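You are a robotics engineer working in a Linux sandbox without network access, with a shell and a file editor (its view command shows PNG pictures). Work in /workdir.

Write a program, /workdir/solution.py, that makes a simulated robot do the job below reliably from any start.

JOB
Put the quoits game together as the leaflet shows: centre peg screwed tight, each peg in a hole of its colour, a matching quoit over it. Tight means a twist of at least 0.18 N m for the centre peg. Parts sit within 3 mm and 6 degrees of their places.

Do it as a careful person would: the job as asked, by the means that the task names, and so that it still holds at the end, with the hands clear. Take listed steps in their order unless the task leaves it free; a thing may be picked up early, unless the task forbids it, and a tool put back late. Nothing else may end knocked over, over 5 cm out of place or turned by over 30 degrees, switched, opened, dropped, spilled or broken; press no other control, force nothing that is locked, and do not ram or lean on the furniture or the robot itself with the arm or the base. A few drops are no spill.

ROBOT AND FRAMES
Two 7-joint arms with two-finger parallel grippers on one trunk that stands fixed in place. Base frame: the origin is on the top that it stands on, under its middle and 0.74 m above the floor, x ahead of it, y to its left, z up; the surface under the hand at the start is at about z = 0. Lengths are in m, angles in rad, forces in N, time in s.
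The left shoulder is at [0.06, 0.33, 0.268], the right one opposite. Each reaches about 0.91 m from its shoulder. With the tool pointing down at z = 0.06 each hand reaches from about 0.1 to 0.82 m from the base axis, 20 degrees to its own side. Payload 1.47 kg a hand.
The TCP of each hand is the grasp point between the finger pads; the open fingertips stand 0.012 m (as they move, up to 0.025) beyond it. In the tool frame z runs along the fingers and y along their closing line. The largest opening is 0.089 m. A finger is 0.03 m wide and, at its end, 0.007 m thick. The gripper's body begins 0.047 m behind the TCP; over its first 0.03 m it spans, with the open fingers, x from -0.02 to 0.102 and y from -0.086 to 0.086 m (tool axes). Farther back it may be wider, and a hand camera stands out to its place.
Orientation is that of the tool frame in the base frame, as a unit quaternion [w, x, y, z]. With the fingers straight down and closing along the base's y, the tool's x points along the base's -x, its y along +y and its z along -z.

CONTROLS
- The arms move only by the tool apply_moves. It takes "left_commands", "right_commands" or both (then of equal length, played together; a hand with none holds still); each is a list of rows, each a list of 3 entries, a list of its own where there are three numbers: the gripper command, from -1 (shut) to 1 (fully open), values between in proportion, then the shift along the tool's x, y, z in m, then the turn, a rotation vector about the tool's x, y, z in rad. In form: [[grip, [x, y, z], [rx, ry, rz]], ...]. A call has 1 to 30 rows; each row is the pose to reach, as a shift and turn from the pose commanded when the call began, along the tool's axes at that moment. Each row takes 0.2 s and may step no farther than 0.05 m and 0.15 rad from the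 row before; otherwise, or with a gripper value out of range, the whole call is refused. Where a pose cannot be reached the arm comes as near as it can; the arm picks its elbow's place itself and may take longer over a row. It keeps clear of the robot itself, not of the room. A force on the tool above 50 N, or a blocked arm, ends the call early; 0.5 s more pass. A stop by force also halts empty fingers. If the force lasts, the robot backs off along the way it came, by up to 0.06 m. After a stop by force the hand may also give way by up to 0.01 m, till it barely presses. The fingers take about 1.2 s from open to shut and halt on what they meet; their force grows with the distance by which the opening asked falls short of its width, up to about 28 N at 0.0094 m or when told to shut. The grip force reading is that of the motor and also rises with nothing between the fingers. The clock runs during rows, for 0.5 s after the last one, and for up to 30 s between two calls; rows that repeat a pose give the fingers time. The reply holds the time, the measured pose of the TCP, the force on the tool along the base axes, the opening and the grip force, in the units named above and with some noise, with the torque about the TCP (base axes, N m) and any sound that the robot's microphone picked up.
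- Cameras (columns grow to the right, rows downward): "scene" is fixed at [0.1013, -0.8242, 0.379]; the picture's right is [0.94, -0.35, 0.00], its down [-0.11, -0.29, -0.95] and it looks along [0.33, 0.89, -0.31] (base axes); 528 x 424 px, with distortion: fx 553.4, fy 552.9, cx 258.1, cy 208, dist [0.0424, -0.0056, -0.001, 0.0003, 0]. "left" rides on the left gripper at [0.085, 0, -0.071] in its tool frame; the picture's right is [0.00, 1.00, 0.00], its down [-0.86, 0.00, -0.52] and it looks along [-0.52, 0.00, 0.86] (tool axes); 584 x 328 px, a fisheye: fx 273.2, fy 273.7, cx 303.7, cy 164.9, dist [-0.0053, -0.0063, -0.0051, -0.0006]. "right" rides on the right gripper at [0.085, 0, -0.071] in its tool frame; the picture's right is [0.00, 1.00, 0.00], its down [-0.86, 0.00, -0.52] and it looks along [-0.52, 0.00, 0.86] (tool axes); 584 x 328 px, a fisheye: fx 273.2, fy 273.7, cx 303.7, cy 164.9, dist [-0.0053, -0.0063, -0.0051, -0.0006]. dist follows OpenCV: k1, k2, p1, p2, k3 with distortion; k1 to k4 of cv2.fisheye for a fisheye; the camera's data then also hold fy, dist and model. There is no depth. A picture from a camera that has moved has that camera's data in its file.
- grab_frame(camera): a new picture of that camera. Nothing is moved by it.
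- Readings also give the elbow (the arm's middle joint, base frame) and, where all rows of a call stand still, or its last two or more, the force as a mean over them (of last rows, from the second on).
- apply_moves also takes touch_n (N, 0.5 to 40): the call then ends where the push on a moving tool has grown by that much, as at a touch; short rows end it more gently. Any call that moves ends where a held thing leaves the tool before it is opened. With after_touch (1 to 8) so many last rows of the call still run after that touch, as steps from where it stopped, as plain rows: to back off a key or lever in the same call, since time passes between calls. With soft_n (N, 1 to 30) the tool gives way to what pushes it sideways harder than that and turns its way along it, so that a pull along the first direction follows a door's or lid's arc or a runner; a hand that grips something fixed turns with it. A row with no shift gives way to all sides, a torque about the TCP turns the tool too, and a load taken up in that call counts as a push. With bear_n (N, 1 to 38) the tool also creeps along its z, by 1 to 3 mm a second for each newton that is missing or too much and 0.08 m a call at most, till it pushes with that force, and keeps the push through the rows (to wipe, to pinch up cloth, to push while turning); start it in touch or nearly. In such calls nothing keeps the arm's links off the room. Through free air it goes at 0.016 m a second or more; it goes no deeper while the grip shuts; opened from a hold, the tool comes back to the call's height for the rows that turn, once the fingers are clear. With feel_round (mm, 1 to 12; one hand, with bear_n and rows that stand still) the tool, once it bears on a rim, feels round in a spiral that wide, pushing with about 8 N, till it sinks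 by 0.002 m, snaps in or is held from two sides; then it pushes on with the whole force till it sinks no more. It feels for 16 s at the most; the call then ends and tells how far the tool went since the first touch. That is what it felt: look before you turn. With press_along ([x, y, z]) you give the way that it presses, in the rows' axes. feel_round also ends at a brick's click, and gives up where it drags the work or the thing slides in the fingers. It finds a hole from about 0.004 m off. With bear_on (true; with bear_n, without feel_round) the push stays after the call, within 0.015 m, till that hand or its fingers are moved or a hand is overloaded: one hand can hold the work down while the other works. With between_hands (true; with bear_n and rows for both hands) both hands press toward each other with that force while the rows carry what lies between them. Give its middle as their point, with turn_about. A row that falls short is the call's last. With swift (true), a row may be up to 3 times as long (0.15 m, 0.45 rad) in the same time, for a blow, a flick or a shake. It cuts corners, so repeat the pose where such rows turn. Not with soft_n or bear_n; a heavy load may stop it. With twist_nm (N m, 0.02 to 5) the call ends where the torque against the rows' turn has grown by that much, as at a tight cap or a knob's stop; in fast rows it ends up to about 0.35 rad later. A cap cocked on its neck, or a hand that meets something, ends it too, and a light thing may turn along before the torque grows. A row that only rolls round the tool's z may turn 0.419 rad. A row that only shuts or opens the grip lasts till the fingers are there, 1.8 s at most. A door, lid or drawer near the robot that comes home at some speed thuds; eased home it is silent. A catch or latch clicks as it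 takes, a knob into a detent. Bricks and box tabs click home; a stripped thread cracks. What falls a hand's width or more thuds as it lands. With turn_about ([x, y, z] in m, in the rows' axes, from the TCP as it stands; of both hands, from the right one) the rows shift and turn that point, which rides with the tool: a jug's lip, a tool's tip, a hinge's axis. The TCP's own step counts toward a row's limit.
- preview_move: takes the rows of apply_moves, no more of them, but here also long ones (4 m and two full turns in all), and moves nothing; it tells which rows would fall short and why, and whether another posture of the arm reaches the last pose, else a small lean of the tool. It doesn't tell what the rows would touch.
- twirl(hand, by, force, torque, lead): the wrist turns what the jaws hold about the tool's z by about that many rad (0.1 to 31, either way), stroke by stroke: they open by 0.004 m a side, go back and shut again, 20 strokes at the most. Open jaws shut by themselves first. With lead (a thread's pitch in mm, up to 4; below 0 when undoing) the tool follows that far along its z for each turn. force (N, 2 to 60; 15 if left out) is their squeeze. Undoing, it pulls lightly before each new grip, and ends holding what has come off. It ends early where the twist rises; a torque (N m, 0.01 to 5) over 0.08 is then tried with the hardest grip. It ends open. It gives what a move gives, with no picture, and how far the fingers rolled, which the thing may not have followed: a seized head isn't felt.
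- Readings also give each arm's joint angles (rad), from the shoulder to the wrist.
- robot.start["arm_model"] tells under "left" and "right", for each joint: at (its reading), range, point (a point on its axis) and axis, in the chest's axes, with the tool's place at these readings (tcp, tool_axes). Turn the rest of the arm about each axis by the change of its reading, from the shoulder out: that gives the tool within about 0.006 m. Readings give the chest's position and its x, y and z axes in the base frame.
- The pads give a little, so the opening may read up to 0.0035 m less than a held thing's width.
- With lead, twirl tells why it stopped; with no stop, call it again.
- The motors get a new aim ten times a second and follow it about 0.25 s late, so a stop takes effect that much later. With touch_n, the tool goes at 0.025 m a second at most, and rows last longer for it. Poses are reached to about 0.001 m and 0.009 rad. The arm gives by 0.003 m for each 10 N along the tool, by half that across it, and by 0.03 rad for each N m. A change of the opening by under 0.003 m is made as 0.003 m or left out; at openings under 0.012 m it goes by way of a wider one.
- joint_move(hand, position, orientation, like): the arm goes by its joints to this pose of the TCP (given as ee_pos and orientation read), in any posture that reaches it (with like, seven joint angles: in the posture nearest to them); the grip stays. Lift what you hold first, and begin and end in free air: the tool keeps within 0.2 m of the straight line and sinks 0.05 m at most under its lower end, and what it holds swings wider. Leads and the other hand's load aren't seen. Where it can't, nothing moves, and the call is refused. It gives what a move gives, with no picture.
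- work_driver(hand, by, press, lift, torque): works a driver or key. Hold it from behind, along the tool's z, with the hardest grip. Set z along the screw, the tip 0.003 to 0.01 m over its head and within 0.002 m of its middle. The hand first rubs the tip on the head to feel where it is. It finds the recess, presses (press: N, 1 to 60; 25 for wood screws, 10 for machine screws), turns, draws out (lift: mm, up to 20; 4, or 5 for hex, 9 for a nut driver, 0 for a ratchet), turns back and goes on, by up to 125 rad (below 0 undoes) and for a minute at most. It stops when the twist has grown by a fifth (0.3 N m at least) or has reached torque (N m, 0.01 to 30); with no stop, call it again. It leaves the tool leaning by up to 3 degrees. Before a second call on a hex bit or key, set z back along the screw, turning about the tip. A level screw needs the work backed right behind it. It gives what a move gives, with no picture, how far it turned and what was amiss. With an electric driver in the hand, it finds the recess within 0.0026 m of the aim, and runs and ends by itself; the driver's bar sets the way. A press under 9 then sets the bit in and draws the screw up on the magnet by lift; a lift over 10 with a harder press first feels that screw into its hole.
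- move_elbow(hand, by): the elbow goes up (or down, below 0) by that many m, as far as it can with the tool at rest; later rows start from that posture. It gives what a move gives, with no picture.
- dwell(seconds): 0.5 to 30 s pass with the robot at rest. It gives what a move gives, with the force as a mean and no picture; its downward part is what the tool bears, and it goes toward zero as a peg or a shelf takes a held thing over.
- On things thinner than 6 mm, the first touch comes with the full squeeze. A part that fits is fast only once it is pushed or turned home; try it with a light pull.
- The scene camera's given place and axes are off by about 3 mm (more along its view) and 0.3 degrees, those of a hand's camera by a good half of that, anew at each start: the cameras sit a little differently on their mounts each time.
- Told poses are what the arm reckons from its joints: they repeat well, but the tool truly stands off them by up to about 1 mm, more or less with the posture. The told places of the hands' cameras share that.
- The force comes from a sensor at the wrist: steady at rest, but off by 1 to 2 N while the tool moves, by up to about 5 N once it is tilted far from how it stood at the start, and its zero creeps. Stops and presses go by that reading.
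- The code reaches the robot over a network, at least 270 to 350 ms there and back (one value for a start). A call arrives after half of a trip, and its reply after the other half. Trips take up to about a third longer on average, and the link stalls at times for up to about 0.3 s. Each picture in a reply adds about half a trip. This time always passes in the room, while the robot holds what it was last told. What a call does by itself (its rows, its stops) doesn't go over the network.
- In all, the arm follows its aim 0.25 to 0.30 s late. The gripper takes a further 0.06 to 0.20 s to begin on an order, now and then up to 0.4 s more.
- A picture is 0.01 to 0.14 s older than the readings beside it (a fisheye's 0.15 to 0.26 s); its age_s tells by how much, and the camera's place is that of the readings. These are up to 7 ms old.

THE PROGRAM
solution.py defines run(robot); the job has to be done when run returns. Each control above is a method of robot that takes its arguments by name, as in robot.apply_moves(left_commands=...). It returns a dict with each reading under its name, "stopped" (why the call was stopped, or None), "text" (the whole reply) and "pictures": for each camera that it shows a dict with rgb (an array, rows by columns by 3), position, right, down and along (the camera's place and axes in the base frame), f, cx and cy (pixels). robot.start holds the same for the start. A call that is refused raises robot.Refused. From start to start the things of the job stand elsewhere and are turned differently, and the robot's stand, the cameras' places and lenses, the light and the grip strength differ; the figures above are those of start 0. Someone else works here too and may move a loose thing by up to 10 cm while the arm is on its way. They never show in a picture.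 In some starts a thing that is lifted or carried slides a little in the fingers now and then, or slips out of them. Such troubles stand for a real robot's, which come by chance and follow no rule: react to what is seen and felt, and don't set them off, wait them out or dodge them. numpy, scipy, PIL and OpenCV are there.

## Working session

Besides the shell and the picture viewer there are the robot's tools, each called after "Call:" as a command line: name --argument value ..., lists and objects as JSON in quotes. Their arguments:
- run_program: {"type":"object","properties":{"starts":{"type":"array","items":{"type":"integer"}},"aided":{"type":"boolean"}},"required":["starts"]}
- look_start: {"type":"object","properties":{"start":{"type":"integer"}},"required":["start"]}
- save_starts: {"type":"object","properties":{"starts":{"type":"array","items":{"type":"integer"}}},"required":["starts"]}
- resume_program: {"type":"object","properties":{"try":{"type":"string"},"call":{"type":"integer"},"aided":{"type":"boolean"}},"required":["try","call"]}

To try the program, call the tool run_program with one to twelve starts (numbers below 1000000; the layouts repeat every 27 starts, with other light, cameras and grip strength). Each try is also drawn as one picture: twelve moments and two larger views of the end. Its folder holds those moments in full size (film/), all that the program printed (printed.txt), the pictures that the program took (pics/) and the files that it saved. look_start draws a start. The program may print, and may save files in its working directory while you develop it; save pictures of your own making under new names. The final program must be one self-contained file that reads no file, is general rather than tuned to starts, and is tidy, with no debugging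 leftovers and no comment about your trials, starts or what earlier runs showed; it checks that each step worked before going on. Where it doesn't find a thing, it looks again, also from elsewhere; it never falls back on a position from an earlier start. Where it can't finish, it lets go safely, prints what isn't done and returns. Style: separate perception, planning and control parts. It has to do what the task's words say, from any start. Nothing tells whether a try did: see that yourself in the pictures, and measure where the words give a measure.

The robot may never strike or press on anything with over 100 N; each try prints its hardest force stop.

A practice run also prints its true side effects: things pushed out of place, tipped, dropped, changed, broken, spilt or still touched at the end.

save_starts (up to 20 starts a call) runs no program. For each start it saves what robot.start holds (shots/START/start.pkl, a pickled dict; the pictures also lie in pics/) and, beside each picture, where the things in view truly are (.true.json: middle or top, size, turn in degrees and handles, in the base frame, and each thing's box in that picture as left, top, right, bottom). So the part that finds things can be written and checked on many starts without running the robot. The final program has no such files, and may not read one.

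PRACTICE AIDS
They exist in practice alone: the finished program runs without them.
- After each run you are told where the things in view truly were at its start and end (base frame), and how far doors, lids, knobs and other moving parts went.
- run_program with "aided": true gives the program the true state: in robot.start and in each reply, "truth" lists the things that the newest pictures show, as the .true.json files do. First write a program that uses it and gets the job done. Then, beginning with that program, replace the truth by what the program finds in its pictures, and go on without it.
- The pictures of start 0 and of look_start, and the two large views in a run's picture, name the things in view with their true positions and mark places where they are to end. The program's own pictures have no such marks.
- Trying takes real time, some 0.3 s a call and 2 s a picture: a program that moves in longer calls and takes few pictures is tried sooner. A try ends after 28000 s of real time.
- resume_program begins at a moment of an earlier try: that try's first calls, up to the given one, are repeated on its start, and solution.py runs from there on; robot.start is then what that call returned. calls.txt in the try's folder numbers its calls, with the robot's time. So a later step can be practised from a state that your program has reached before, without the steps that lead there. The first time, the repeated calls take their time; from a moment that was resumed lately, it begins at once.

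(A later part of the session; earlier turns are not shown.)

View /workdir/tmp/m0.jpg

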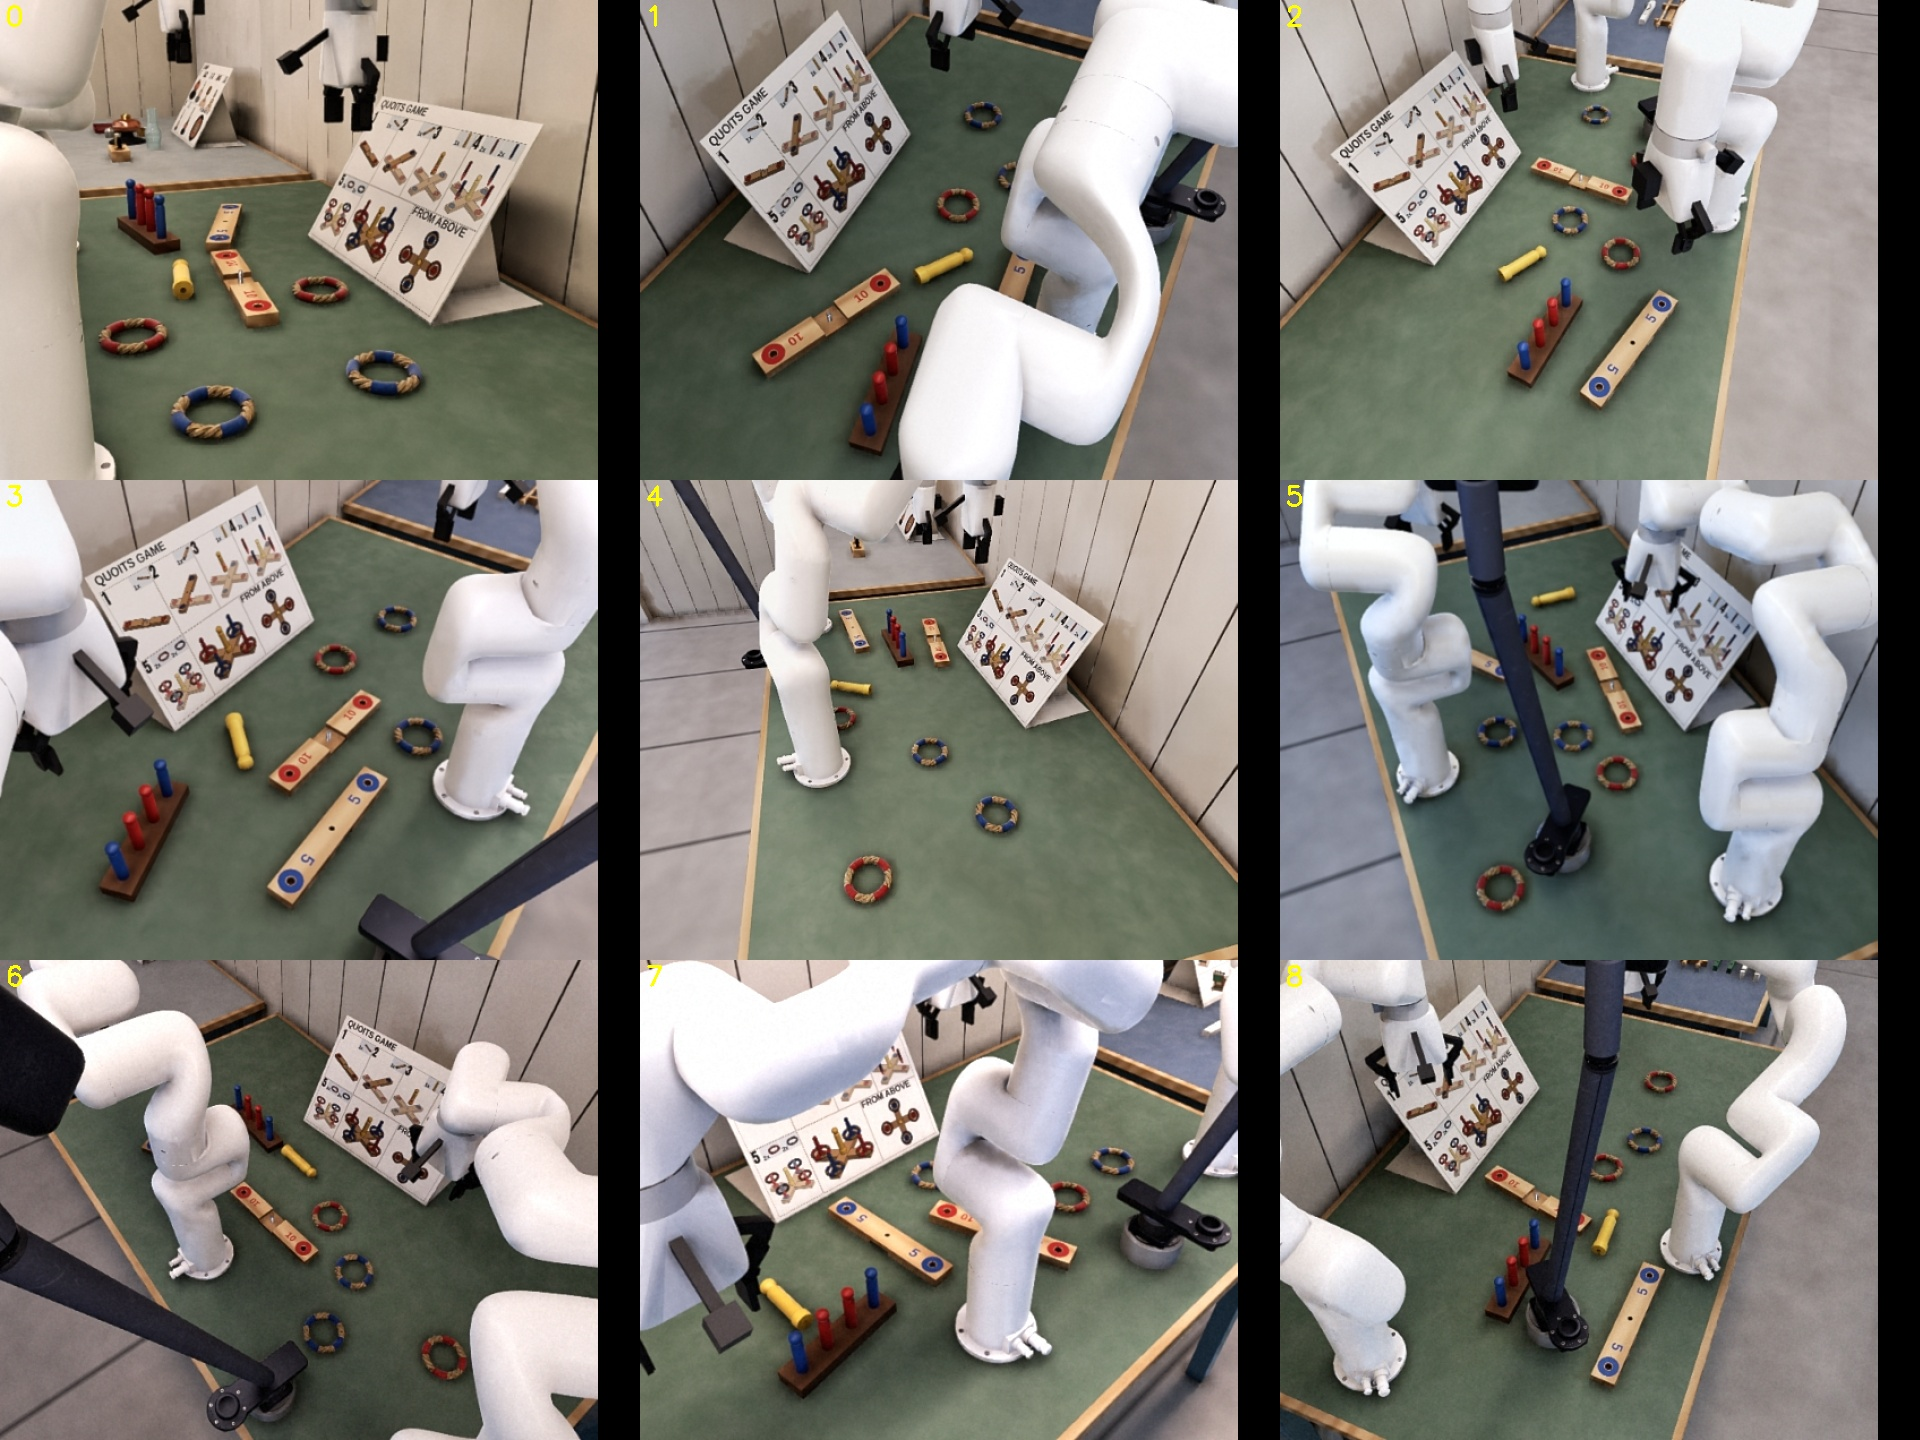

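View /workdir/tmp/m1.jpg

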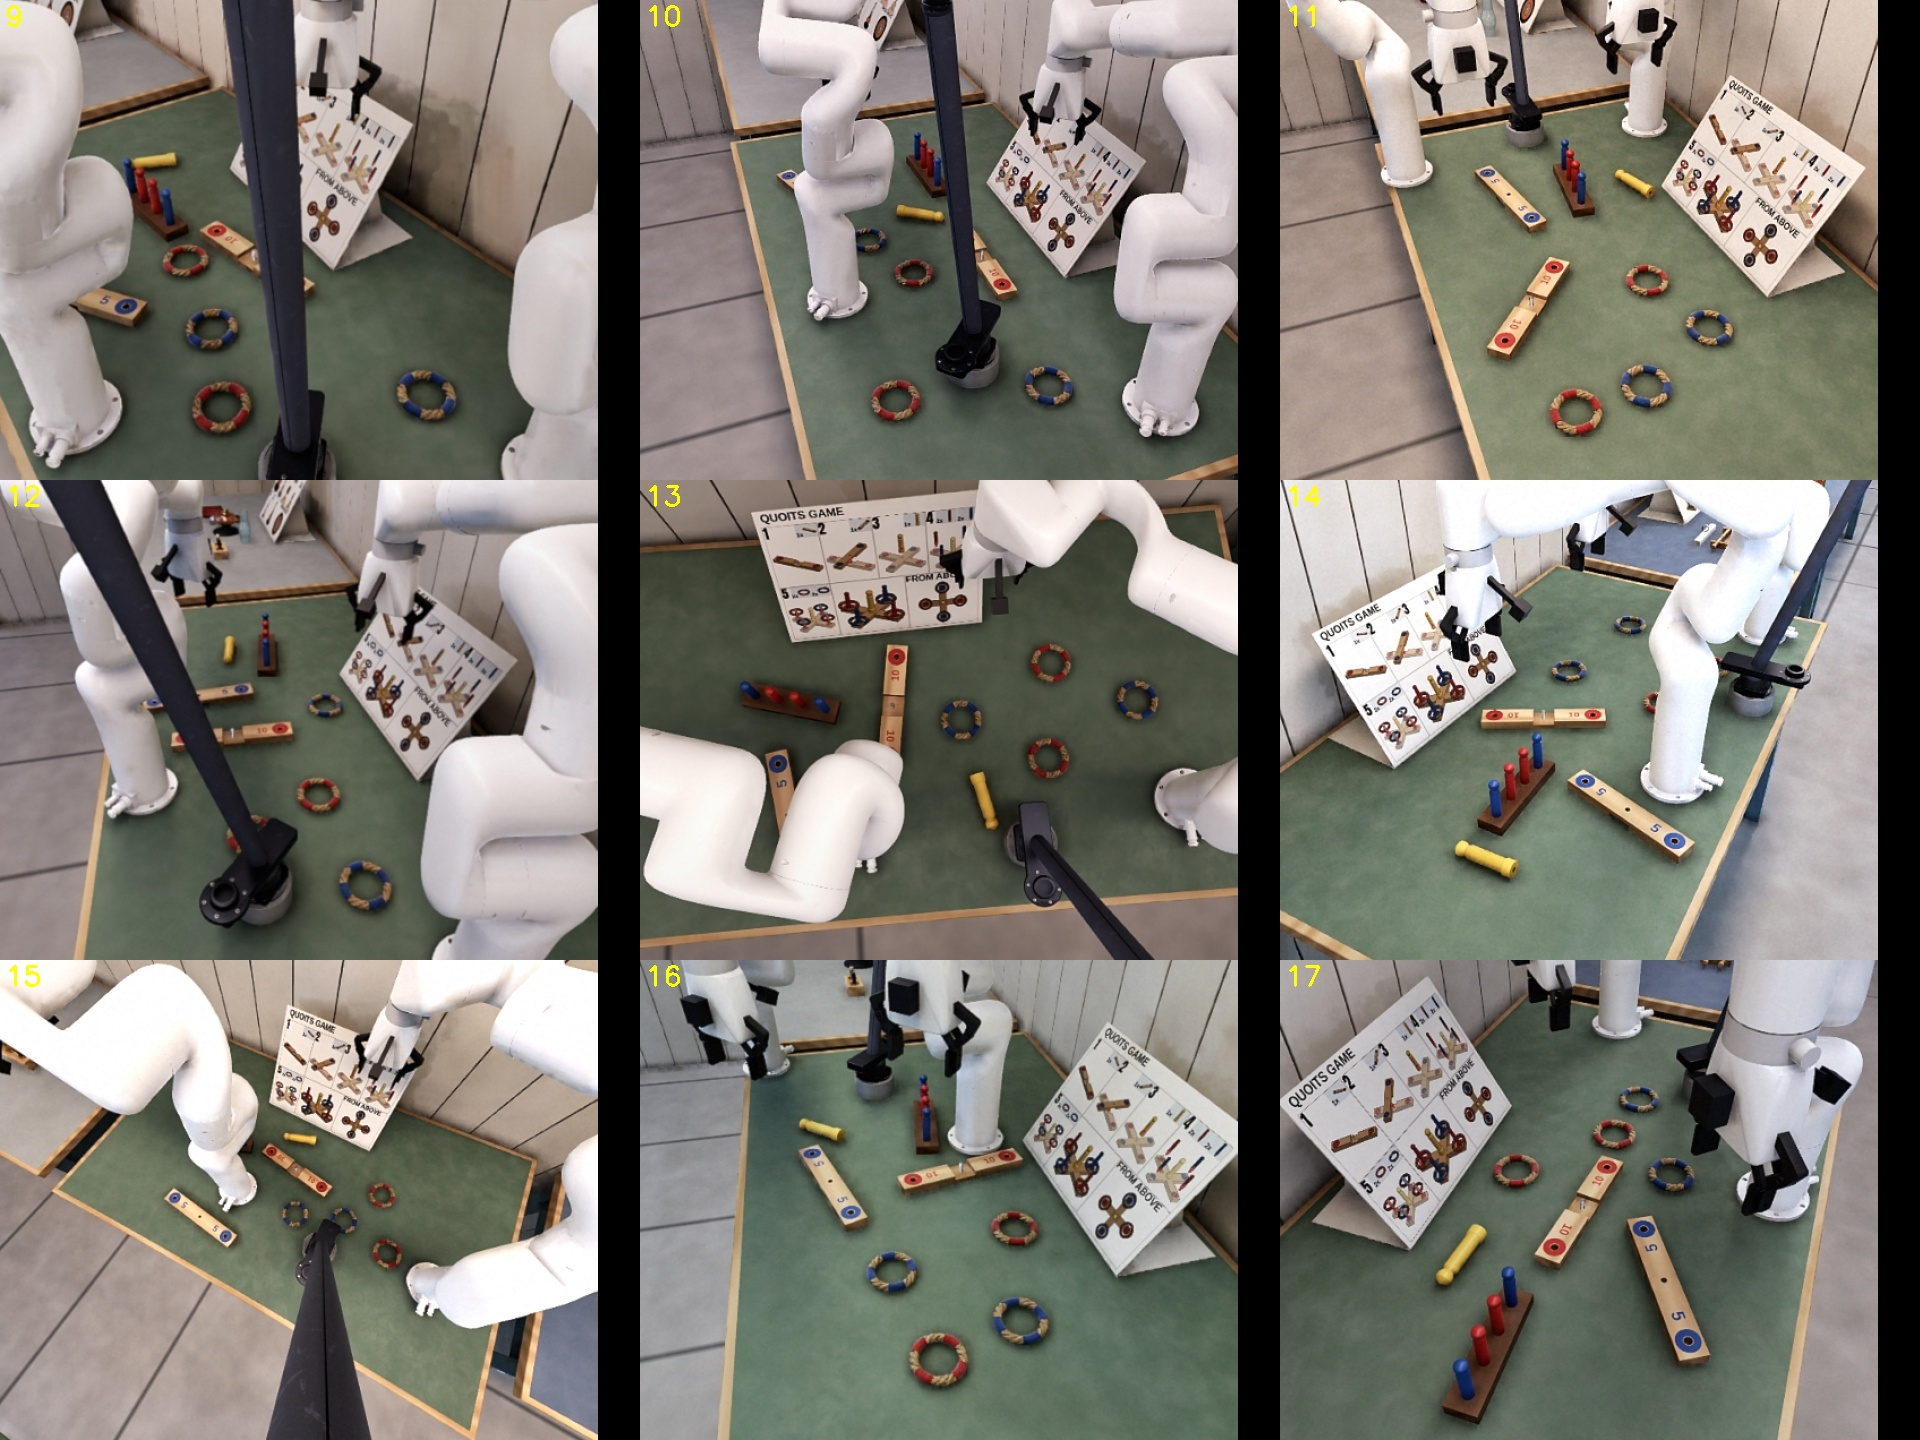

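View /workdir/tmp/m2.jpg

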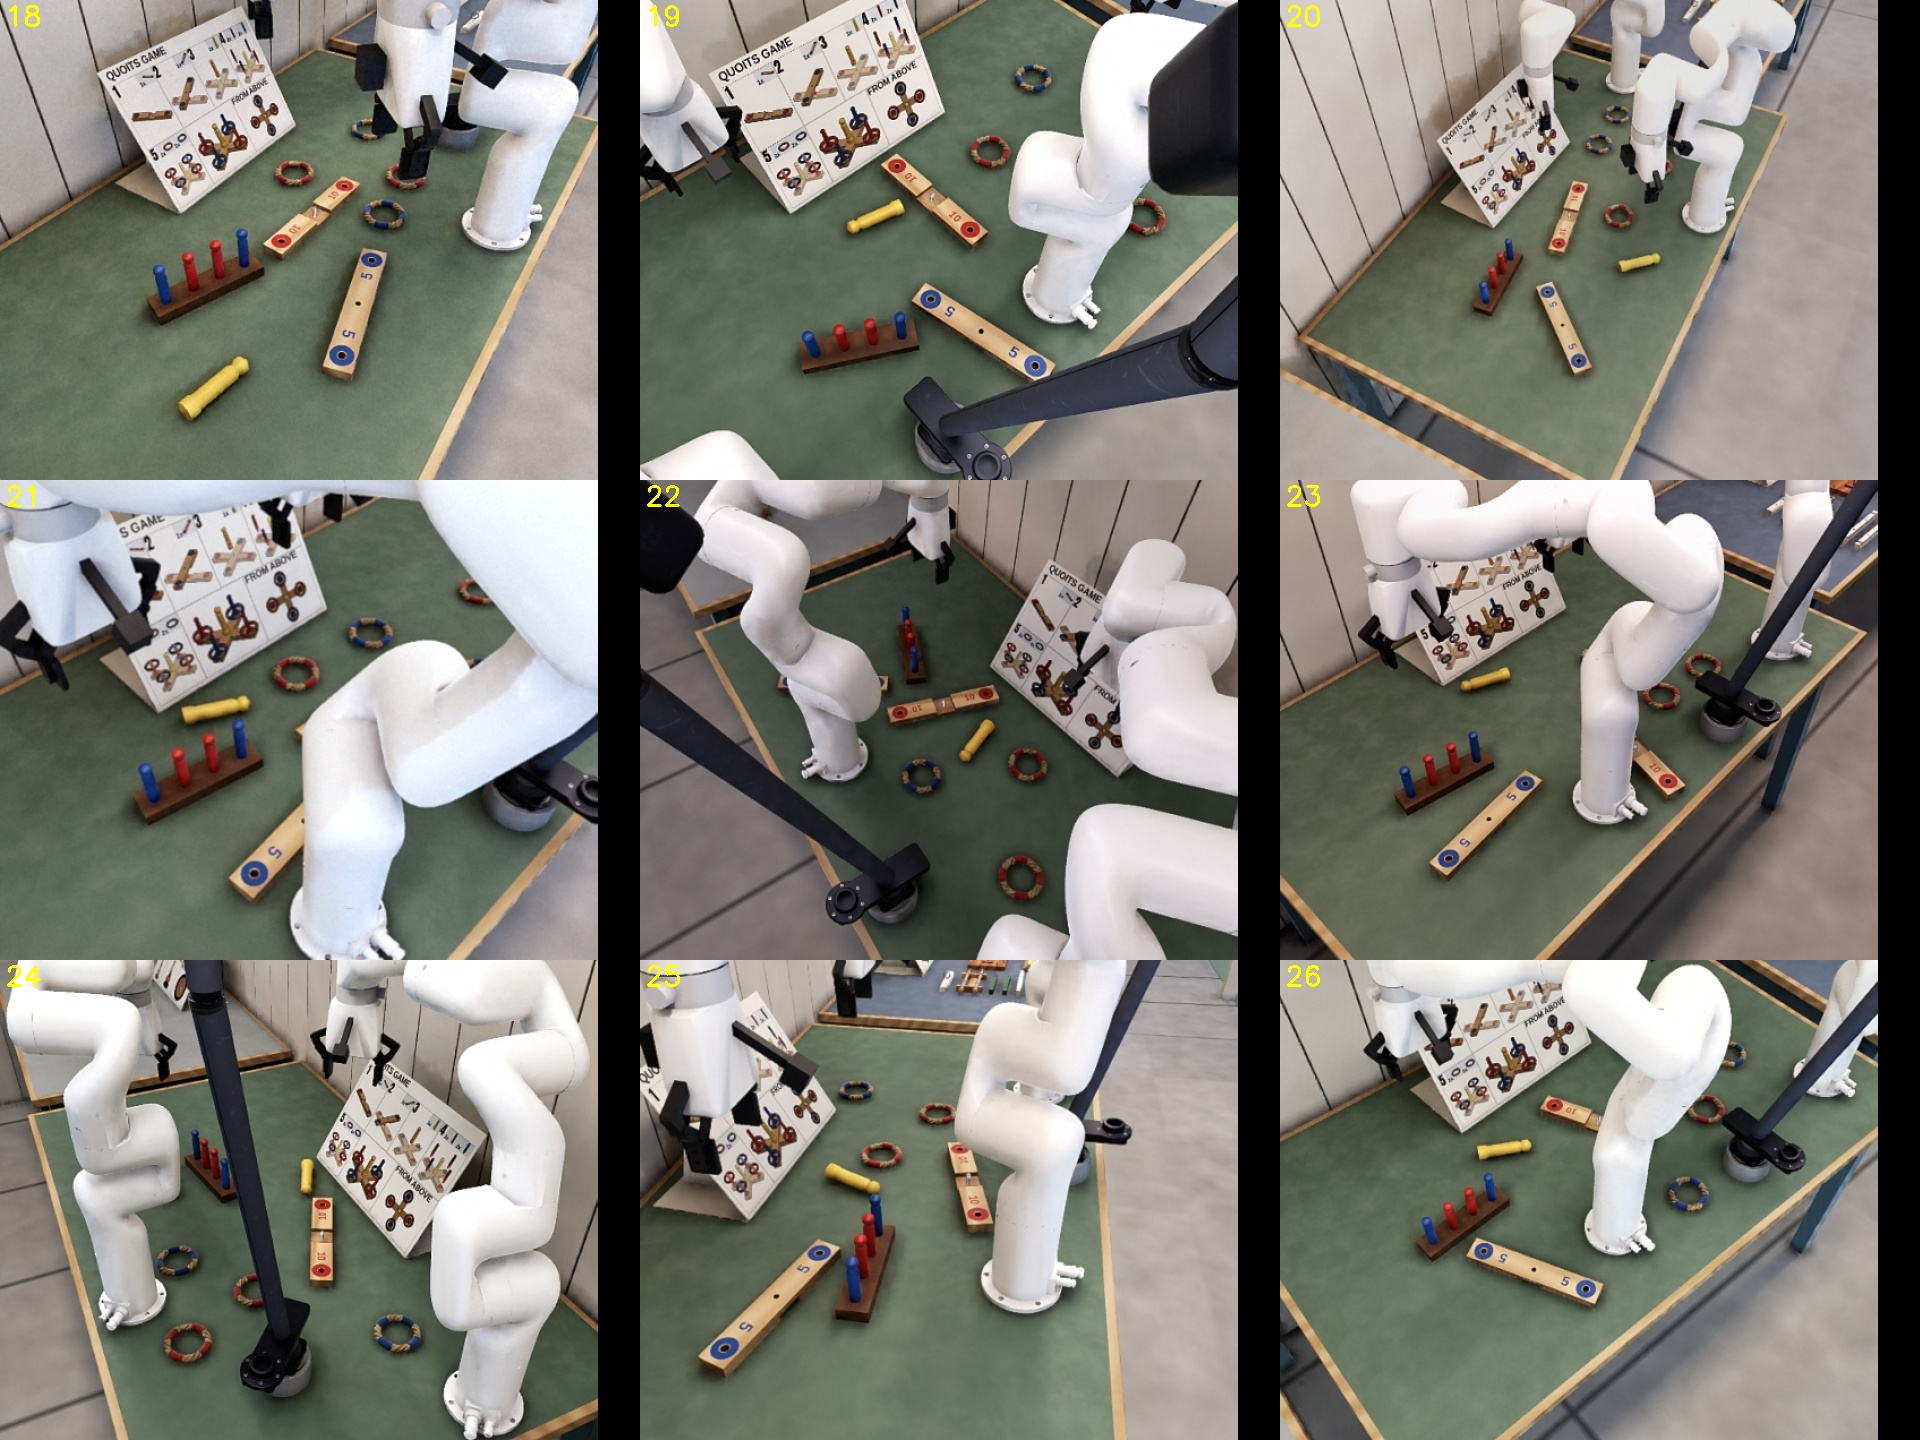

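```bash
cd /workdir; cat > solution.py <<'EOF'
import numpy as np, time, pickle, os
from scipy.spatial.transform import Rotation as Rot
def quat(R):
    x,y,z,w=Rot.from_matrix(R).as_quat(); return [float(w),float(x),float(y),float(z)]
def mat(q): return Rot.from_quat([q[1],q[2],q[3],q[0]]).as_matrix()
def down(yaw,pitch=0.0):
    return Rot.from_euler('z',yaw).as_matrix()@np.diag([-1.,1,-1])@Rot.from_euler('y',pitch).as_matrix()
def run(robot):
    print(os.getcwd(), os.listdir('.'), dir(robot))
    st=dict(robot.start); log=[]
    def show(name,r,t0):
        print('==',name,round(time.time()-t0,2),list(r.keys()),list(r.get('pictures',{}).keys())); print(r['text'])
        st.update(r); log.append((name,r))
    def rows(h,p,R,g=1):
        p0=np.array(st[h+'_ee_pos']);R0=mat(st[h+'_orientation'])
        d=R0.T@(np.array(p)-p0); w=Rot.from_matrix(R0.T@R).as_rotvec()
        n=int(max(1,np.ceil(np.linalg.norm(d)/0.04),np.ceil(np.linalg.norm(w)/0.13)))
        return [[g,list(map(float,d*(i+1)/n)),list(map(float,w*(i+1)/n))] for i in range(n)]
    def move(h,p,R,g=1):
        t=time.time(); r=robot.apply_moves(**{h+'_commands':rows(h,p,R,g)}); show('move',r,t)
    t=time.time(); r=robot.preview_move(right_commands=[[1,[0.5,0,0.2],[0,0,0]]]); print(time.time()-t, r)
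    t=time.time(); r=robot.preview_move(right_commands=[[1,[0.1,0,0.1],[0,0,0]]]); print(time.time()-t, r)
    t=time.time(); r=robot.preview_move(right_commands=[[1,[0.45,-0.25,0.2],[0,0,0]]]); print(time.time()-t, r)
    move('right',[0.346,0.04,0.2],down(0))
    move('right',[0.346,0.04,0.09],down(0))
    t=time.time(); r=robot.grab_frame(camera='right'); show('grab',r,t)
    t=time.time(); r=robot.joint_move(hand='right',position=[0.346,-0.07,0.08],orientation=quat(down(0))); show('jm',r,t)
    t=time.time(); r=robot.grab_frame(camera='right'); show('grab',r,t)
    move('right',[0.265,0.09,0.08],down(0))
    move('right',[0.226,-0.1,0.15],down(0))
    move('right',[0.428,-0.267,0.06],down(0))
    move('left',[0.403,0.347,0.08],down(0))
    move('left',[0.403,0.347,0.16],down(0))
    move('left',[0.30,0.347,0.16],down(0))
    t=time.time(); r=robot.dwell(seconds=0.5); show('dwell',r,t)
    t=time.time(); r=robot.move_elbow(hand='left',by=-0.05); show('elbow',r,t)
    t=time.time(); r=robot.grab_frame(camera='scene'); show('grab',r,t)
    pickle.dump(log,open('log.pkl','wb'))
EOF
```

```text
(no output)
```

Call:
run_program --starts '[0]' --aided true

```text
start 0: the program ran to its end; ended at 24 s after 17 calls; force stops 0; side effects: none; picture: runs/003_start0/film.png
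truly, at the start (base frame, m): lower bar middle [0.346, 0.04, 0.016], turned -93.0 degrees; upper bar middle [0.403, 0.347, 0.01], turned 69.0 degrees; blue peg middle [0.232, 0.422, 0.055], turned -77.0 degrees; blue quoit middle [0.226, -0.275, 0.007], turned -162.0 degrees; red peg middle [0.243, 0.373, 0.055], turned -77.0 degrees; red quoit middle [0.17, -0.075, 0.007], turned -144.0 degrees; red peg middle [0.254, 0.325, 0.055], turned -77.0 degrees; red quoit middle [0.455, -0.017, 0.007], turned -57.0 degrees; blue peg middle [0.265, 0.276, 0.055], turned -77.0 degrees; blue quoit middle [0.428, -0.267, 0.007], turned -28.0 degrees; centre peg middle [0.265, 0.09, 0.014], turned 81.0 degrees; leaflet middle [0.643, 0.04, 0.133], turned -89.0 degrees; peg holder middle [0.248, 0.349, 0.011], turned -77.0 degrees
truly, at the end (base frame, m): lower bar middle [0.346, 0.04, 0.016], turned -93.0 degrees; upper bar middle [0.403, 0.347, 0.01], turned 69.0 degrees; blue peg middle [0.232, 0.422, 0.055], turned -77.0 degrees; blue quoit middle [0.226, -0.275, 0.007], turned -162.0 degrees; red peg middle [0.243, 0.373, 0.055], turned -77.0 degrees; red quoit middle [0.17, -0.075, 0.007], turned -144.0 degrees; red peg middle [0.254, 0.325, 0.055], turned -77.0 degrees; red quoit middle [0.455, -0.017, 0.007], turned -57.0 degrees; blue peg middle [0.265, 0.276, 0.055], turned -77.0 degrees; blue quoit middle [0.428, -0.267, 0.007], turned -28.0 degrees; centre peg middle [0.265, 0.09, 0.014], turned 81.0 degrees; peg holder middle [0.248, 0.349, 0.011], turned -77.0 degrees; leaflet middle [0.643, 0.04, 0.133], turned -89.0 degrees
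1, 0.0], [-0.0001, 1.0, 0.0], [0.0, 0.0, 1.0]]
== dwell 0.94 ['stopped', 'text', 'time_s', 'left_ee_pos', 'left_orientation', 'left_wrist_force', 'left_mean force', 'left_moment', 'left_finger_gap', 'left_grip_force', 'left_joint angles', 'left_elbow', 'right_ee_pos', 'right_orientation', 'right_wrist_force', 'right_mean force', 'right_moment', 'right_finger_gap', 'right_grip_force', 'right_joint angles', 'right_elbow', 'chest position', 'chest axes', 'truth', 'pictures'] []
time_s: 21.3
left_ee_pos: [0.3003, 0.3461, 0.1592]
left_orientation: [-0.001, -0.003, 1.0, 0.0]
left_wrist_force: [-0.1, -0.1, 0.1]
left_mean force: [0.01, -0.03, -0.04]
left_moment: [0.03, -0.01, 0.0]
left_finger_gap: 0.0887
left_grip_force: 0.1
left_joint angles: [-0.586, -0.878, 0.515, 2.864, 0.433, 1.127, 2.712]
left_elbow: [-0.0891, 0.1999, 0.4901]
right_ee_pos: [0.429, -0.2666, 0.0612]
right_orientation: [0.0, -0.001, 1.0, 0.001]
right_wrist_force: [-0.4, -0.1, 0.0]
right_mean force: [-0.25, -0.01, -0.01]
right_moment: [0.01, -0.06, 0.0]
right_finger_gap: 0.0887
right_grip_force: 0.1
right_joint angles: [0.267, 0.007, -0.098, 2.59, 0.005, 0.545, -2.978]
right_elbow: [0.1139, -0.321, 0.5611]
chest position: [-0.0002, -0.0001, 0.268]
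chest axes: [[1.0, 0.0, 0.0], [0.0, 1.0, 0.0], [0.0, 0.0, 1.0]]
== elbow 0.86 ['stopped', 'text', 'time_s', 'left_ee_pos', 'left_orientation', 'left_wrist_force', 'left_moment', 'left_finger_gap', 'left_grip_force', 'left_joint angles', 'left_elbow', 'right_ee_pos', 'right_orientation', 'right_wrist_force', 'right_moment', 'right_finger_gap', 'right_grip_force', 'right_joint angles', 'right_elbow', 'chest position', 'chest axes', 'truth', 'pictures'] []
time_s: 22.8
left_ee_pos: [0.3008, 0.3466, 0.1603]
left_orientation: [0.0, -0.003, 1.0, 0.002]
left_wrist_force: [-0.3, -0.1, -0.1]
left_moment: [0.02, -0.04, 0.0]
left_finger_gap: 0.0887
left_grip_force: 0.2
left_joint angles: [-0.927, -1.089, 0.798, 2.829, 0.712, 1.314, 2.45]
left_elbow: [-0.0561, 0.1128, 0.4359]
right_ee_pos: [0.4291, -0.2668, 0.0612]
right_orientation: [0.0, -0.001, 1.0, 0.001]
right_wrist_force: [-0.2, 0.0, -0.1]
right_moment: [-0.01, -0.03, 0.0]
right_finger_gap: 0.0887
right_grip_force: 0.1
right_joint angles: [0.267, 0.007, -0.098, 2.59, 0.005, 0.545, -2.978]
right_elbow: [0.1139, -0.321, 0.5611]
chest position: [-0.0002, -0.0001, 0.268]
chest axes: [[1.0, 0.0, 0.0], [0.0, 1.0, 0.0], [0.0, 0.0, 1.0]]
== grab 0.88 ['stopped', 'text', 'taken', 'truth', 'pictures'] ['scene']
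taken
```

```bash
cd /workdir; ls
```

```text
pics
runs
shots
solution.py
start0
tmp
```

```bash
cd /workdir; ls -R runs/003_start0 | head -90; head -c 5000 runs/003_start0/printed.txt; grep '^==' runs/003_start0/printed.txt | sed -e "s/\['stopped'.*'pictures'\]//"; cat runs/003_start0/calls.txt | cut -c1-200
```

```text
runs/003_start0:
calls.txt
film
film.png
log.pkl
pics
printed.txt
solution.py

runs/003_start0/film:
00_0s.png
01_0s.png
02_7s.png
03_7s.png
04_14s.png
05_14s.png
06_20s.png
07_20s.png
08_23s.png
09_23s.png
10_24s.png
11_24s.png

runs/003_start0/pics:
000_left.json
000_left.png
000_right.json
000_right.png
000_scene.json
000_scene.png
006_right.json
006_right.png
009_right.json
009_right.png
020_scene.json
020_scene.png
/workdir/runs/003_start0 ['.link', 'solution.py', 'printed.txt', 'pics'] ['Refused', '__class__', '__delattr__', '__dict__', '__dir__', '__doc__', '__eq__', '__firstlineno__', '__format__', '__ge__', '__getattr__', '__getattribute__', '__getstate__', '__gt__', '__hash__', '__init__', '__init_subclass__', '__le__', '__lt__', '__module__', '__ne__', '__new__', '__reduce__', '__reduce_ex__', '__repr__', '__setattr__', '__sizeof__', '__static_attributes__', '__str__', '__subclasshook__', '__weakref__', '_answer', '_n', 'start']
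0.4738919734954834 {'stopped': None, 'text': "right hand would fall short: row 1 (row 1: the arm would meet the robot's body; short by 0.087 m and 0.0 rad; no clear posture reaches the last pose from here)", 'right hand would fall short': "row 1 (row 1: the arm would meet the robot's body; short by 0.087 m and 0.0 rad; no clear posture reaches the last pose from here)", 'truth': [{'name': 'lower bar', 'centre': [0.346, 0.04, 0.016], 'size': [0.27, 0.045, 0.032], 'yaw': -93.0, 'tilt': 0, 'foot_top_z': [0.0, 0.032]}, {'name': 'upper bar', 'centre': [0.403, 0.347, 0.01], 'size': [0.27, 0.045, 0.02], 'yaw': 69.0, 'tilt': 0, 'foot_top_z': [0.0, 0.02]}, {'name': 'blue peg', 'centre': [0.232, 0.422, 0.055], 'size': [0.018, 0.018, 0.096], 'yaw': -77.0, 'tilt': 0, 'foot_top_z': [0.007, 0.103]}, {'name': 'blue quoit', 'centre': [0.226, -0.275, 0.007], 'size': [0.086, 0.086, 0.014], 'yaw': -162.0, 'tilt': 0, 'foot_top_z': [0.0, 0.014]}, {'name': 'red peg', 'centre': [0.243, 0.373, 0.055], 'size': [0.018, 0.018, 0.096], 'yaw': -77.0, 'tilt': 0, 'foot_top_z': [0.007, 0.103]}, {'name': 'red quoit', 'centre': [0.17, -0.075, 0.007], 'size': [0.086, 0.086, 0.014], 'yaw': -144.0, 'tilt': 0, 'foot_top_z': [0.0, 0.014]}, {'name': 'red peg', 'centre': [0.254, 0.325, 0.055], 'size': [0.018, 0.018, 0.096], 'yaw': -77.0, 'tilt': 0, 'foot_top_z': [0.007, 0.103]}, {'name': 'red quoit', 'centre': [0.455, -0.017, 0.007], 'size': [0.086, 0.086, 0.014], 'yaw': -57.0, 'tilt': 0, 'foot_top_z': [0.0, 0.014]}, {'name': 'blue peg', 'centre': [0.265, 0.276, 0.055], 'size': [0.018, 0.018, 0.096], 'yaw': -77.0, 'tilt': 0, 'foot_top_z': [0.007, 0.103]}, {'name': 'blue quoit', 'centre': [0.428, -0.267, 0.007], 'size': [0.086, 0.086, 0.014], 'yaw': -28.0, 'tilt': 0, 'foot_top_z': [0.0, 0.014]}, {'name': 'centre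 peg', 'centre': [0.265, 0.09, 0.014], 'size': [0.03, 0.03, 0.117], 'yaw': 81.0, 'tilt': 92, 'foot_top_z': [-0.003, 0.03]}, {'name': 'leaflet', 'centre': [0.643, 0.04, 0.133], 'size': [0.42, 0.193, 0.265], 'yaw': -89.0, 'tilt': 0, 'foot_top_z': [0.0, 0.265]}, {'name': 'peg holder', 'centre': [0.248, 0.349, 0.011], 'size': [0.2, 0.05, 0.022], 'yaw': -77.0, 'tilt': 0, 'foot_top_z': [0.0, 0.022]}], 'pictures': {}}
0.2796199321746826 {'stopped': None, 'text': 'every row is in reach', 'every row is in reach': '', 'truth': [{'name': 'lower bar', 'centre': [0.346, 0.04, 0.016], 'size': [0.27, 0.045, 0.032], 'yaw': -93.0, 'tilt': 0, 'foot_top_z': [0.0, 0.032]}, {'name': 'upper bar', 'centre': [0.403, 0.347, 0.01], 'size': [0.27, 0.045, 0.02], 'yaw': 69.0, 'tilt': 0, 'foot_top_z': [0.0, 0.02]}, {'name': 'blue peg', 'centre': [0.232, 0.422, 0.055], 'size': [0.018, 0.018, 0.096], 'yaw': -77.0, 'tilt': 0, 'foot_top_z': [0.007, 0.103]}, {'name': 'blue quoit', 'centre': [0.226, -0.275, 0.007], 'size': [0.086, 0.086, 0.014], 'yaw': -162.0, 'tilt': 0, 'foot_top_z': [0.0, 0.014]}, {'name': 'red peg', 'centre': [0.243, 0.373, 0.055], 'size': [0.018, 0.018, 0.096], 'yaw': -77.0, 'tilt': 0, 'foot_top_z': [0.007, 0.103]}, {'name': 'red quoit', 'centre': [0.17, -0.075, 0.007], 'size': [0.086, 0.086, 0.014], 'yaw': -144.0, 'tilt': 0, 'foot_top_z': [0.0, 0.014]}, {'name': 'red peg', 'centre': [0.254, 0.325, 0.055], 'size': [0.018, 0.018, 0.096], 'yaw': -77.0, 'tilt': 0, 'foot_top_z': [0.007, 0.103]}, {'name': 'red quoit', 'centre': [0.455, -0.017, 0.007], 'size': [0.086, 0.086, 0.014], 'yaw': -57.0, 'tilt': 0, 'foot_top_z': [0.0, 0.014]}, {'name': 'blue peg', 'centre': [0.265, 0.276, 0.055], 'size': [0.018, 0.018, 0.096], 'yaw': -77.0, 'tilt': 0, 'foot_top_z': [0.007, 0.103]}, {'name': 'blue quoit',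 'centre': [0.428, -0.267, 0.007], 'size': [0.086, 0.086, 0.014], 'yaw': -28.0, 'tilt': 0, 'foot_top_z': [0.0, 0.014]}, {'name': 'centre peg', 'centre': [0.265, 0.09, 0.014], 'size': [0.03, 0.03, 0.117], 'yaw': 81.0, 'tilt': 92, 'foot_top_z': [-0.003, 0.03]}, {'name': 'leaflet', 'centre': [0.643, 0.04, 0.133], 'size': [0.42, 0.193, 0.265], 'yaw': -89.0, 'tilt': 0, 'foot_top_z': [0.0, 0.265]}, {'name': 'peg holder', 'centre': [0.248, 0.349, 0.011], 'size': [0.2, 0.05, 0.022], 'yaw': -77.0, 'tilt': 0, 'foot_top_z': [0.0, 0.022]}], 'pictures': {}}
0.5360705852508545 {'stopped': None, 'text': 'right hand would fall short: row 1 (row 1: joint 2, 4 at its end (1 is at the shoulder); short by 0.067 m and 0.0 rad; no clear posture reaches the last pose from here)', 'right hand would fall short': 'row 1 (row 1: joint 2, 4 at its end (1 is at the shoulder); sho== move 1.36  []
== move 1.23  []
== grab 0.84  ['right']
== jm 1.11  []
== grab 0.91  ['right']
== move 1.35  []
== move 1.38  []
== move 1.76  []
== move 1.77  []
== move 0.78  []
== move 0.91  []
== dwell 0.94  []
== elbow 0.86  []
== grab 0.88  ['scene']
1 0.2 s preview_move
2 0.6 s preview_move
3 1.0 s preview_move
4 2.9 s apply_moves
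5 4.5 s apply_moves
6 4.8 s grab_frame
7 6.6 s joint_move
8 7.0 s grab_frame
9 9.1 s apply_moves
10 11.2 s apply_moves
11 14.4 s apply_moves
12 17.0 s apply_moves
13 18.4 s apply_moves
14 19.9 s apply_moves
15 21.3 s dwell
16 22.8 s move_elbow
17 23.2 s grab_frame
```

View /workdir/runs/003_start0/film.png

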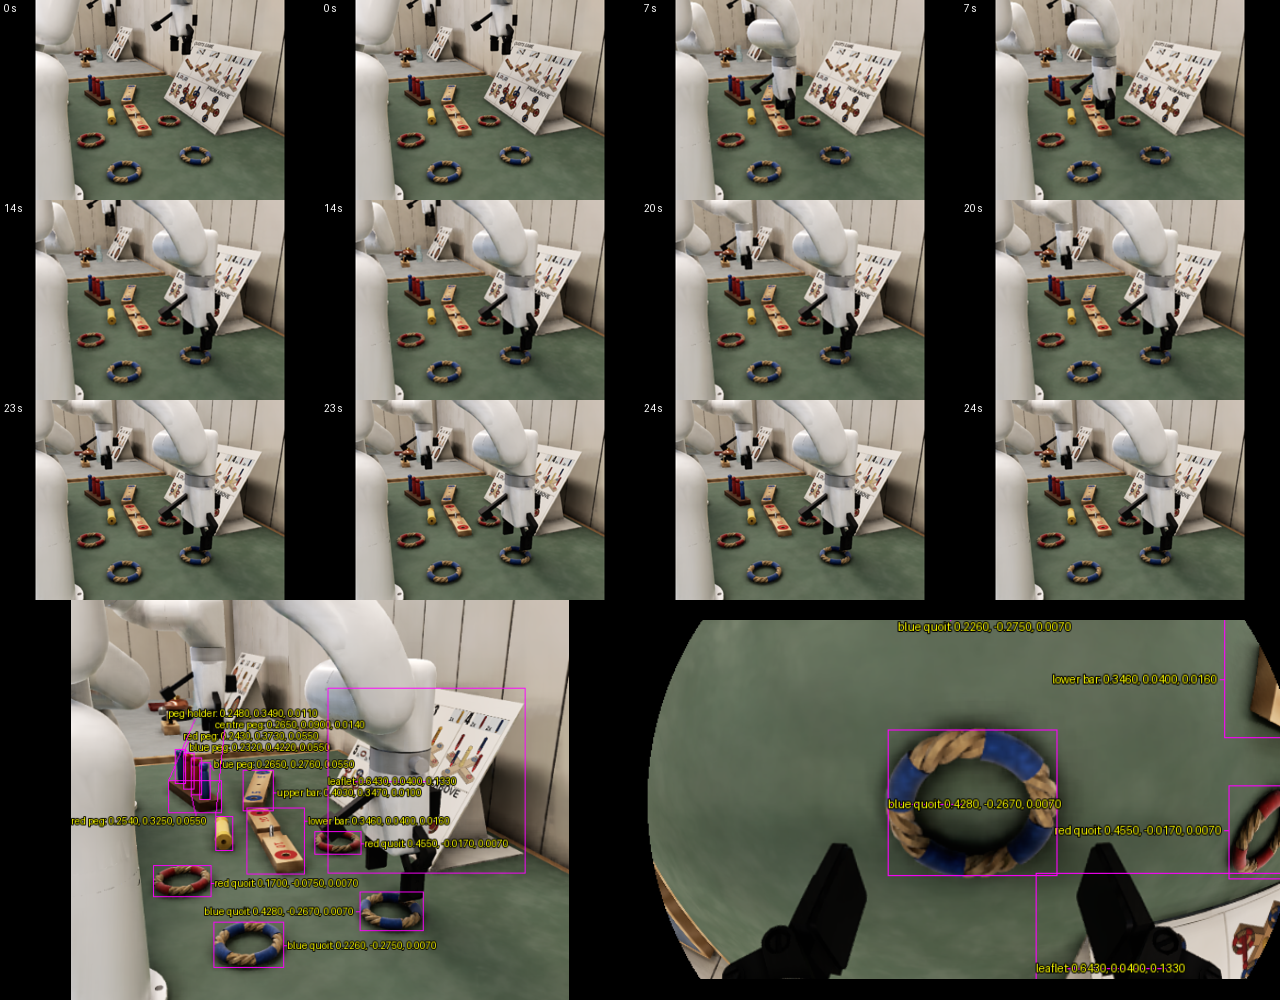

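```bash
cd /workdir; cat > solution.py <<'EOF'
import numpy as np, time, pickle, os
from scipy.spatial.transform import Rotation as Rot
def quat(R):
    x,y,z,w=Rot.from_matrix(R).as_quat(); return [float(w),float(x),float(y),float(z)]
def mat(q): return Rot.from_quat([q[1],q[2],q[3],q[0]]).as_matrix()
def down(yaw,pitch=0.0):
    return Rot.from_euler('z',yaw).as_matrix()@np.diag([-1.,1,-1])@Rot.from_euler('y',pitch).as_matrix()
def run(robot):
    st=dict(robot.start); log=[]
    def rows(h,p,R,g=1):
        p0=np.array(st[h+'_ee_pos']);R0=mat(st[h+'_orientation'])
        d=R0.T@(np.array(p)-p0); w=Rot.from_matrix(R0.T@R).as_rotvec()
        n=int(max(1,np.ceil(np.linalg.norm(d)/0.04),np.ceil(np.linalg.norm(w)/0.13)))
        return [[g,list(map(float,d*(i+1)/n)),list(map(float,w*(i+1)/n))] for i in range(n)]+[[g,list(map(float,d)),list(map(float,w))]]*2
    def move(h,p,R,g=1,cams=None):
        r=robot.apply_moves(**{h+'_commands':rows(h,p,R,g)}); st.update(r)
        print(h,np.round(p,4),r[h+'_ee_pos'],r['stopped'],r[h+'_joint angles'])
        for c in cams or [h]:
            pic=robot.grab_frame(camera=c)['pictures'][c]
            log.append((c,{k:v for k,v in st.items() if k!='pictures'},pic))
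    move('right',[0.346,0.04,0.15],down(0))
    move('right',[0.346,0.04,0.06],down(0))
    move('right',[0.35,0.15,0.05],down(0))
    move('right',[0.34,-0.07,0.05],down(0))
    move('right',[0.38,0.04,0.09],down(0,0.5))
    move('right',[0.346,0.04,0.07],down(np.pi/2),cams=['right','scene'])
    move('right',[0.265,0.09,0.07],down(np.pi/2))
    move('right',[0.265,0.09,0.07],down(0))
    move('right',[0.265,0.09,0.15],down(0),g=-1)
    move('right',[0.35,-0.3,0.15],down(0),g=-1,cams=['right','scene'])
    move('right',[0.35,-0.3,0.15],down(np.pi/2-0.35),g=1,cams=['scene'])
    move('right',[0.35,-0.3,0.15],down(-0.35),g=1,cams=['scene'])
    move('left',[0.403,0.347,0.15],down(0))
    move('left',[0.403,0.347,0.06],down(0))
    move('left',[0.403,0.347,0.18],down(0))
    move('left',[0.27,0.347,0.16],down(0))
    move('left',[0.25,0.2,0.16],down(0))
    move('left',[0.25,0.17,0.07],down(np.pi/2,-0.3))
    move('left',[0.25,0.17,0.3],down(np.pi/2,-0.3))
    move('right',[0.35,-0.1,0.3],down(np.pi*0.7,-0.8),g=1,cams=['right'])
    pickle.dump(log,open('log.pkl','wb'))
EOF
```

```text
(no output)
```

Call:
run_program --starts '[0]'

```text
start 0: the program ran to its end; ended at 62 s after 42 calls; force stops 0; side effects: none; picture: runs/004_start0/film.png
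truly, at the start (base frame, m): lower bar middle [0.346, 0.04, 0.016], turned -93.0 degrees; upper bar middle [0.403, 0.347, 0.01], turned 69.0 degrees; blue peg middle [0.232, 0.422, 0.055], turned -77.0 degrees; blue quoit middle [0.226, -0.275, 0.007], turned -162.0 degrees; red peg middle [0.243, 0.373, 0.055], turned -77.0 degrees; red quoit middle [0.17, -0.075, 0.007], turned -144.0 degrees; red peg middle [0.254, 0.325, 0.055], turned -77.0 degrees; red quoit middle [0.455, -0.017, 0.007], turned -57.0 degrees; blue peg middle [0.265, 0.276, 0.055], turned -77.0 degrees; blue quoit middle [0.428, -0.267, 0.007], turned -28.0 degrees; centre peg middle [0.265, 0.09, 0.014], turned 81.0 degrees; leaflet middle [0.643, 0.04, 0.133], turned -89.0 degrees; peg holder middle [0.248, 0.349, 0.011], turned -77.0 degrees
truly, at the end (base frame, m): lower bar middle [0.346, 0.04, 0.016], turned -93.0 degrees; upper bar middle [0.403, 0.347, 0.01], turned 69.0 degrees; blue peg middle [0.232, 0.422, 0.055], turned -77.0 degrees; blue quoit middle [0.226, -0.275, 0.007], turned -162.0 degrees; red peg middle [0.243, 0.373, 0.055], turned -77.0 degrees; red quoit middle [0.17, -0.075, 0.007], turned -144.0 degrees; red peg middle [0.254, 0.325, 0.055], turned -77.0 degrees; red quoit middle [0.455, -0.017, 0.007], turned -57.0 degrees; blue peg middle [0.265, 0.276, 0.055], turned -77.0 degrees; blue quoit middle [0.428, -0.267, 0.007], turned -28.0 degrees; centre peg middle [0.265, 0.09, 0.014], turned 81.0 degrees; peg holder middle [0.248, 0.349, 0.011], turned -77.0 degrees; leaflet middle [0.643, 0.04, 0.133], turned -89.0 degrees
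right [0.346 0.04  0.15 ] [0.3452, 0.04, 0.1502] None [0.532, 0.093, 0.387, 2.175, -0.045, 0.881, -2.192]
right [0.346 0.04  0.06 ] [0.3463, 0.0397, 0.0598] None [0.55, 0.281, 0.361, 2.244, -0.164, 0.641, -2.11]
right [0.35 0.15 0.05] [0.3498, 0.1498, 0.0499] None [0.712, 0.562, 0.351, 1.85, -0.265, 0.775, -1.937]
right [ 0.34 -0.07  0.05] [0.3401, -0.0694, 0.0497] None [0.393, 0.068, 0.351, 2.566, -0.047, 0.513, -2.358]
right [0.38 0.04 0.09] [0.3798, 0.0398, 0.0905] None [0.379, 0.55, 0.394, 1.754, 0.141, 1.246, -2.456]
right [0.346 0.04  0.07 ] [0.3463, 0.0404, 0.0698] None [-0.346, 0.972, 1.419, 2.145, -1.11, 1.154, -3.063]
right [0.265 0.09  0.07 ] [0.265, 0.0901, 0.0708] None [-0.15, 0.96, 1.419, 2.155, -1.105, 1.136, -2.857]
right [0.265 0.09  0.07 ] [0.2649, 0.0896, 0.0691] None [-0.079, 0.709, 1.267, 2.182, -0.881, 0.93, -1.414]
right [0.265 0.09  0.15 ] [0.2651, 0.0905, 0.1507] None [-0.227, 0.639, 1.504, 2.119, -0.724, 1.105, -1.499]
right [ 0.35 -0.3   0.15] [0.3509, -0.3001, 0.1493] None [-1.759, 1.262, 2.04, 2.662, -1.018, 1.501, -2.185]
right [ 0.35 -0.3   0.15] [0.35, -0.299, 0.1504] None [-1.297, 2.058, 2.171, 2.606, -1.325, 2.283, -3.063]
right [ 0.35 -0.3   0.15] [0.3498, -0.3, 0.1496] None [-1.562, 1.614, 2.042, 2.628, -1.173, 1.845, -1.688]
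left [0.403 0.347 0.15 ] [0.4021, 0.3467, 0.1497] None [-0.784, -0.422, 0.723, 2.594, 0.354, 0.906, 2.808]
left [0.403 0.347 0.06 ] [0.4037, 0.3474, 0.06] None [-0.897, -0.12, 0.874, 2.693, 0.182, 0.531, 2.958]
left [0.403 0.347 0.18 ] [0.4032, 0.347, 0.1807] None [-0.792, -0.489, 0.7, 2.541, 0.365, 1.016, 2.791]
left [0.27  0.347 0.16 ] [0.27, 0.347, 0.1599] None [-0.571, -1.054, 0.482, 2.939, 0.442, 1.232, 2.669]
left [0.25 0.2  0.16] [0.2498, 0.1996, 0.1602] None [-0.424, -1.304, 0.887, 2.827, 0.843, 1.515, 2.962]
left [0.25 0.17 0.07] [0.2506, 0.1953, 0.1463] None [-0.609, -1.656, 1.031, 2.81, 1.045, 1.784, 3.054]
left [0.25 0.17 0.3 ] [0.2505, 0.1952, 0.1464] None [-0.609, -1.655, 1.03, 2.81, 1.045, 1.782, 3.054]
right [ 0.35 -0.1   0.3 ] [0.3496, -0.1638, 0.2536] None [-1.147, 2.056, 2.234, 2.473, -1.077, 1.778, -3.061]
```

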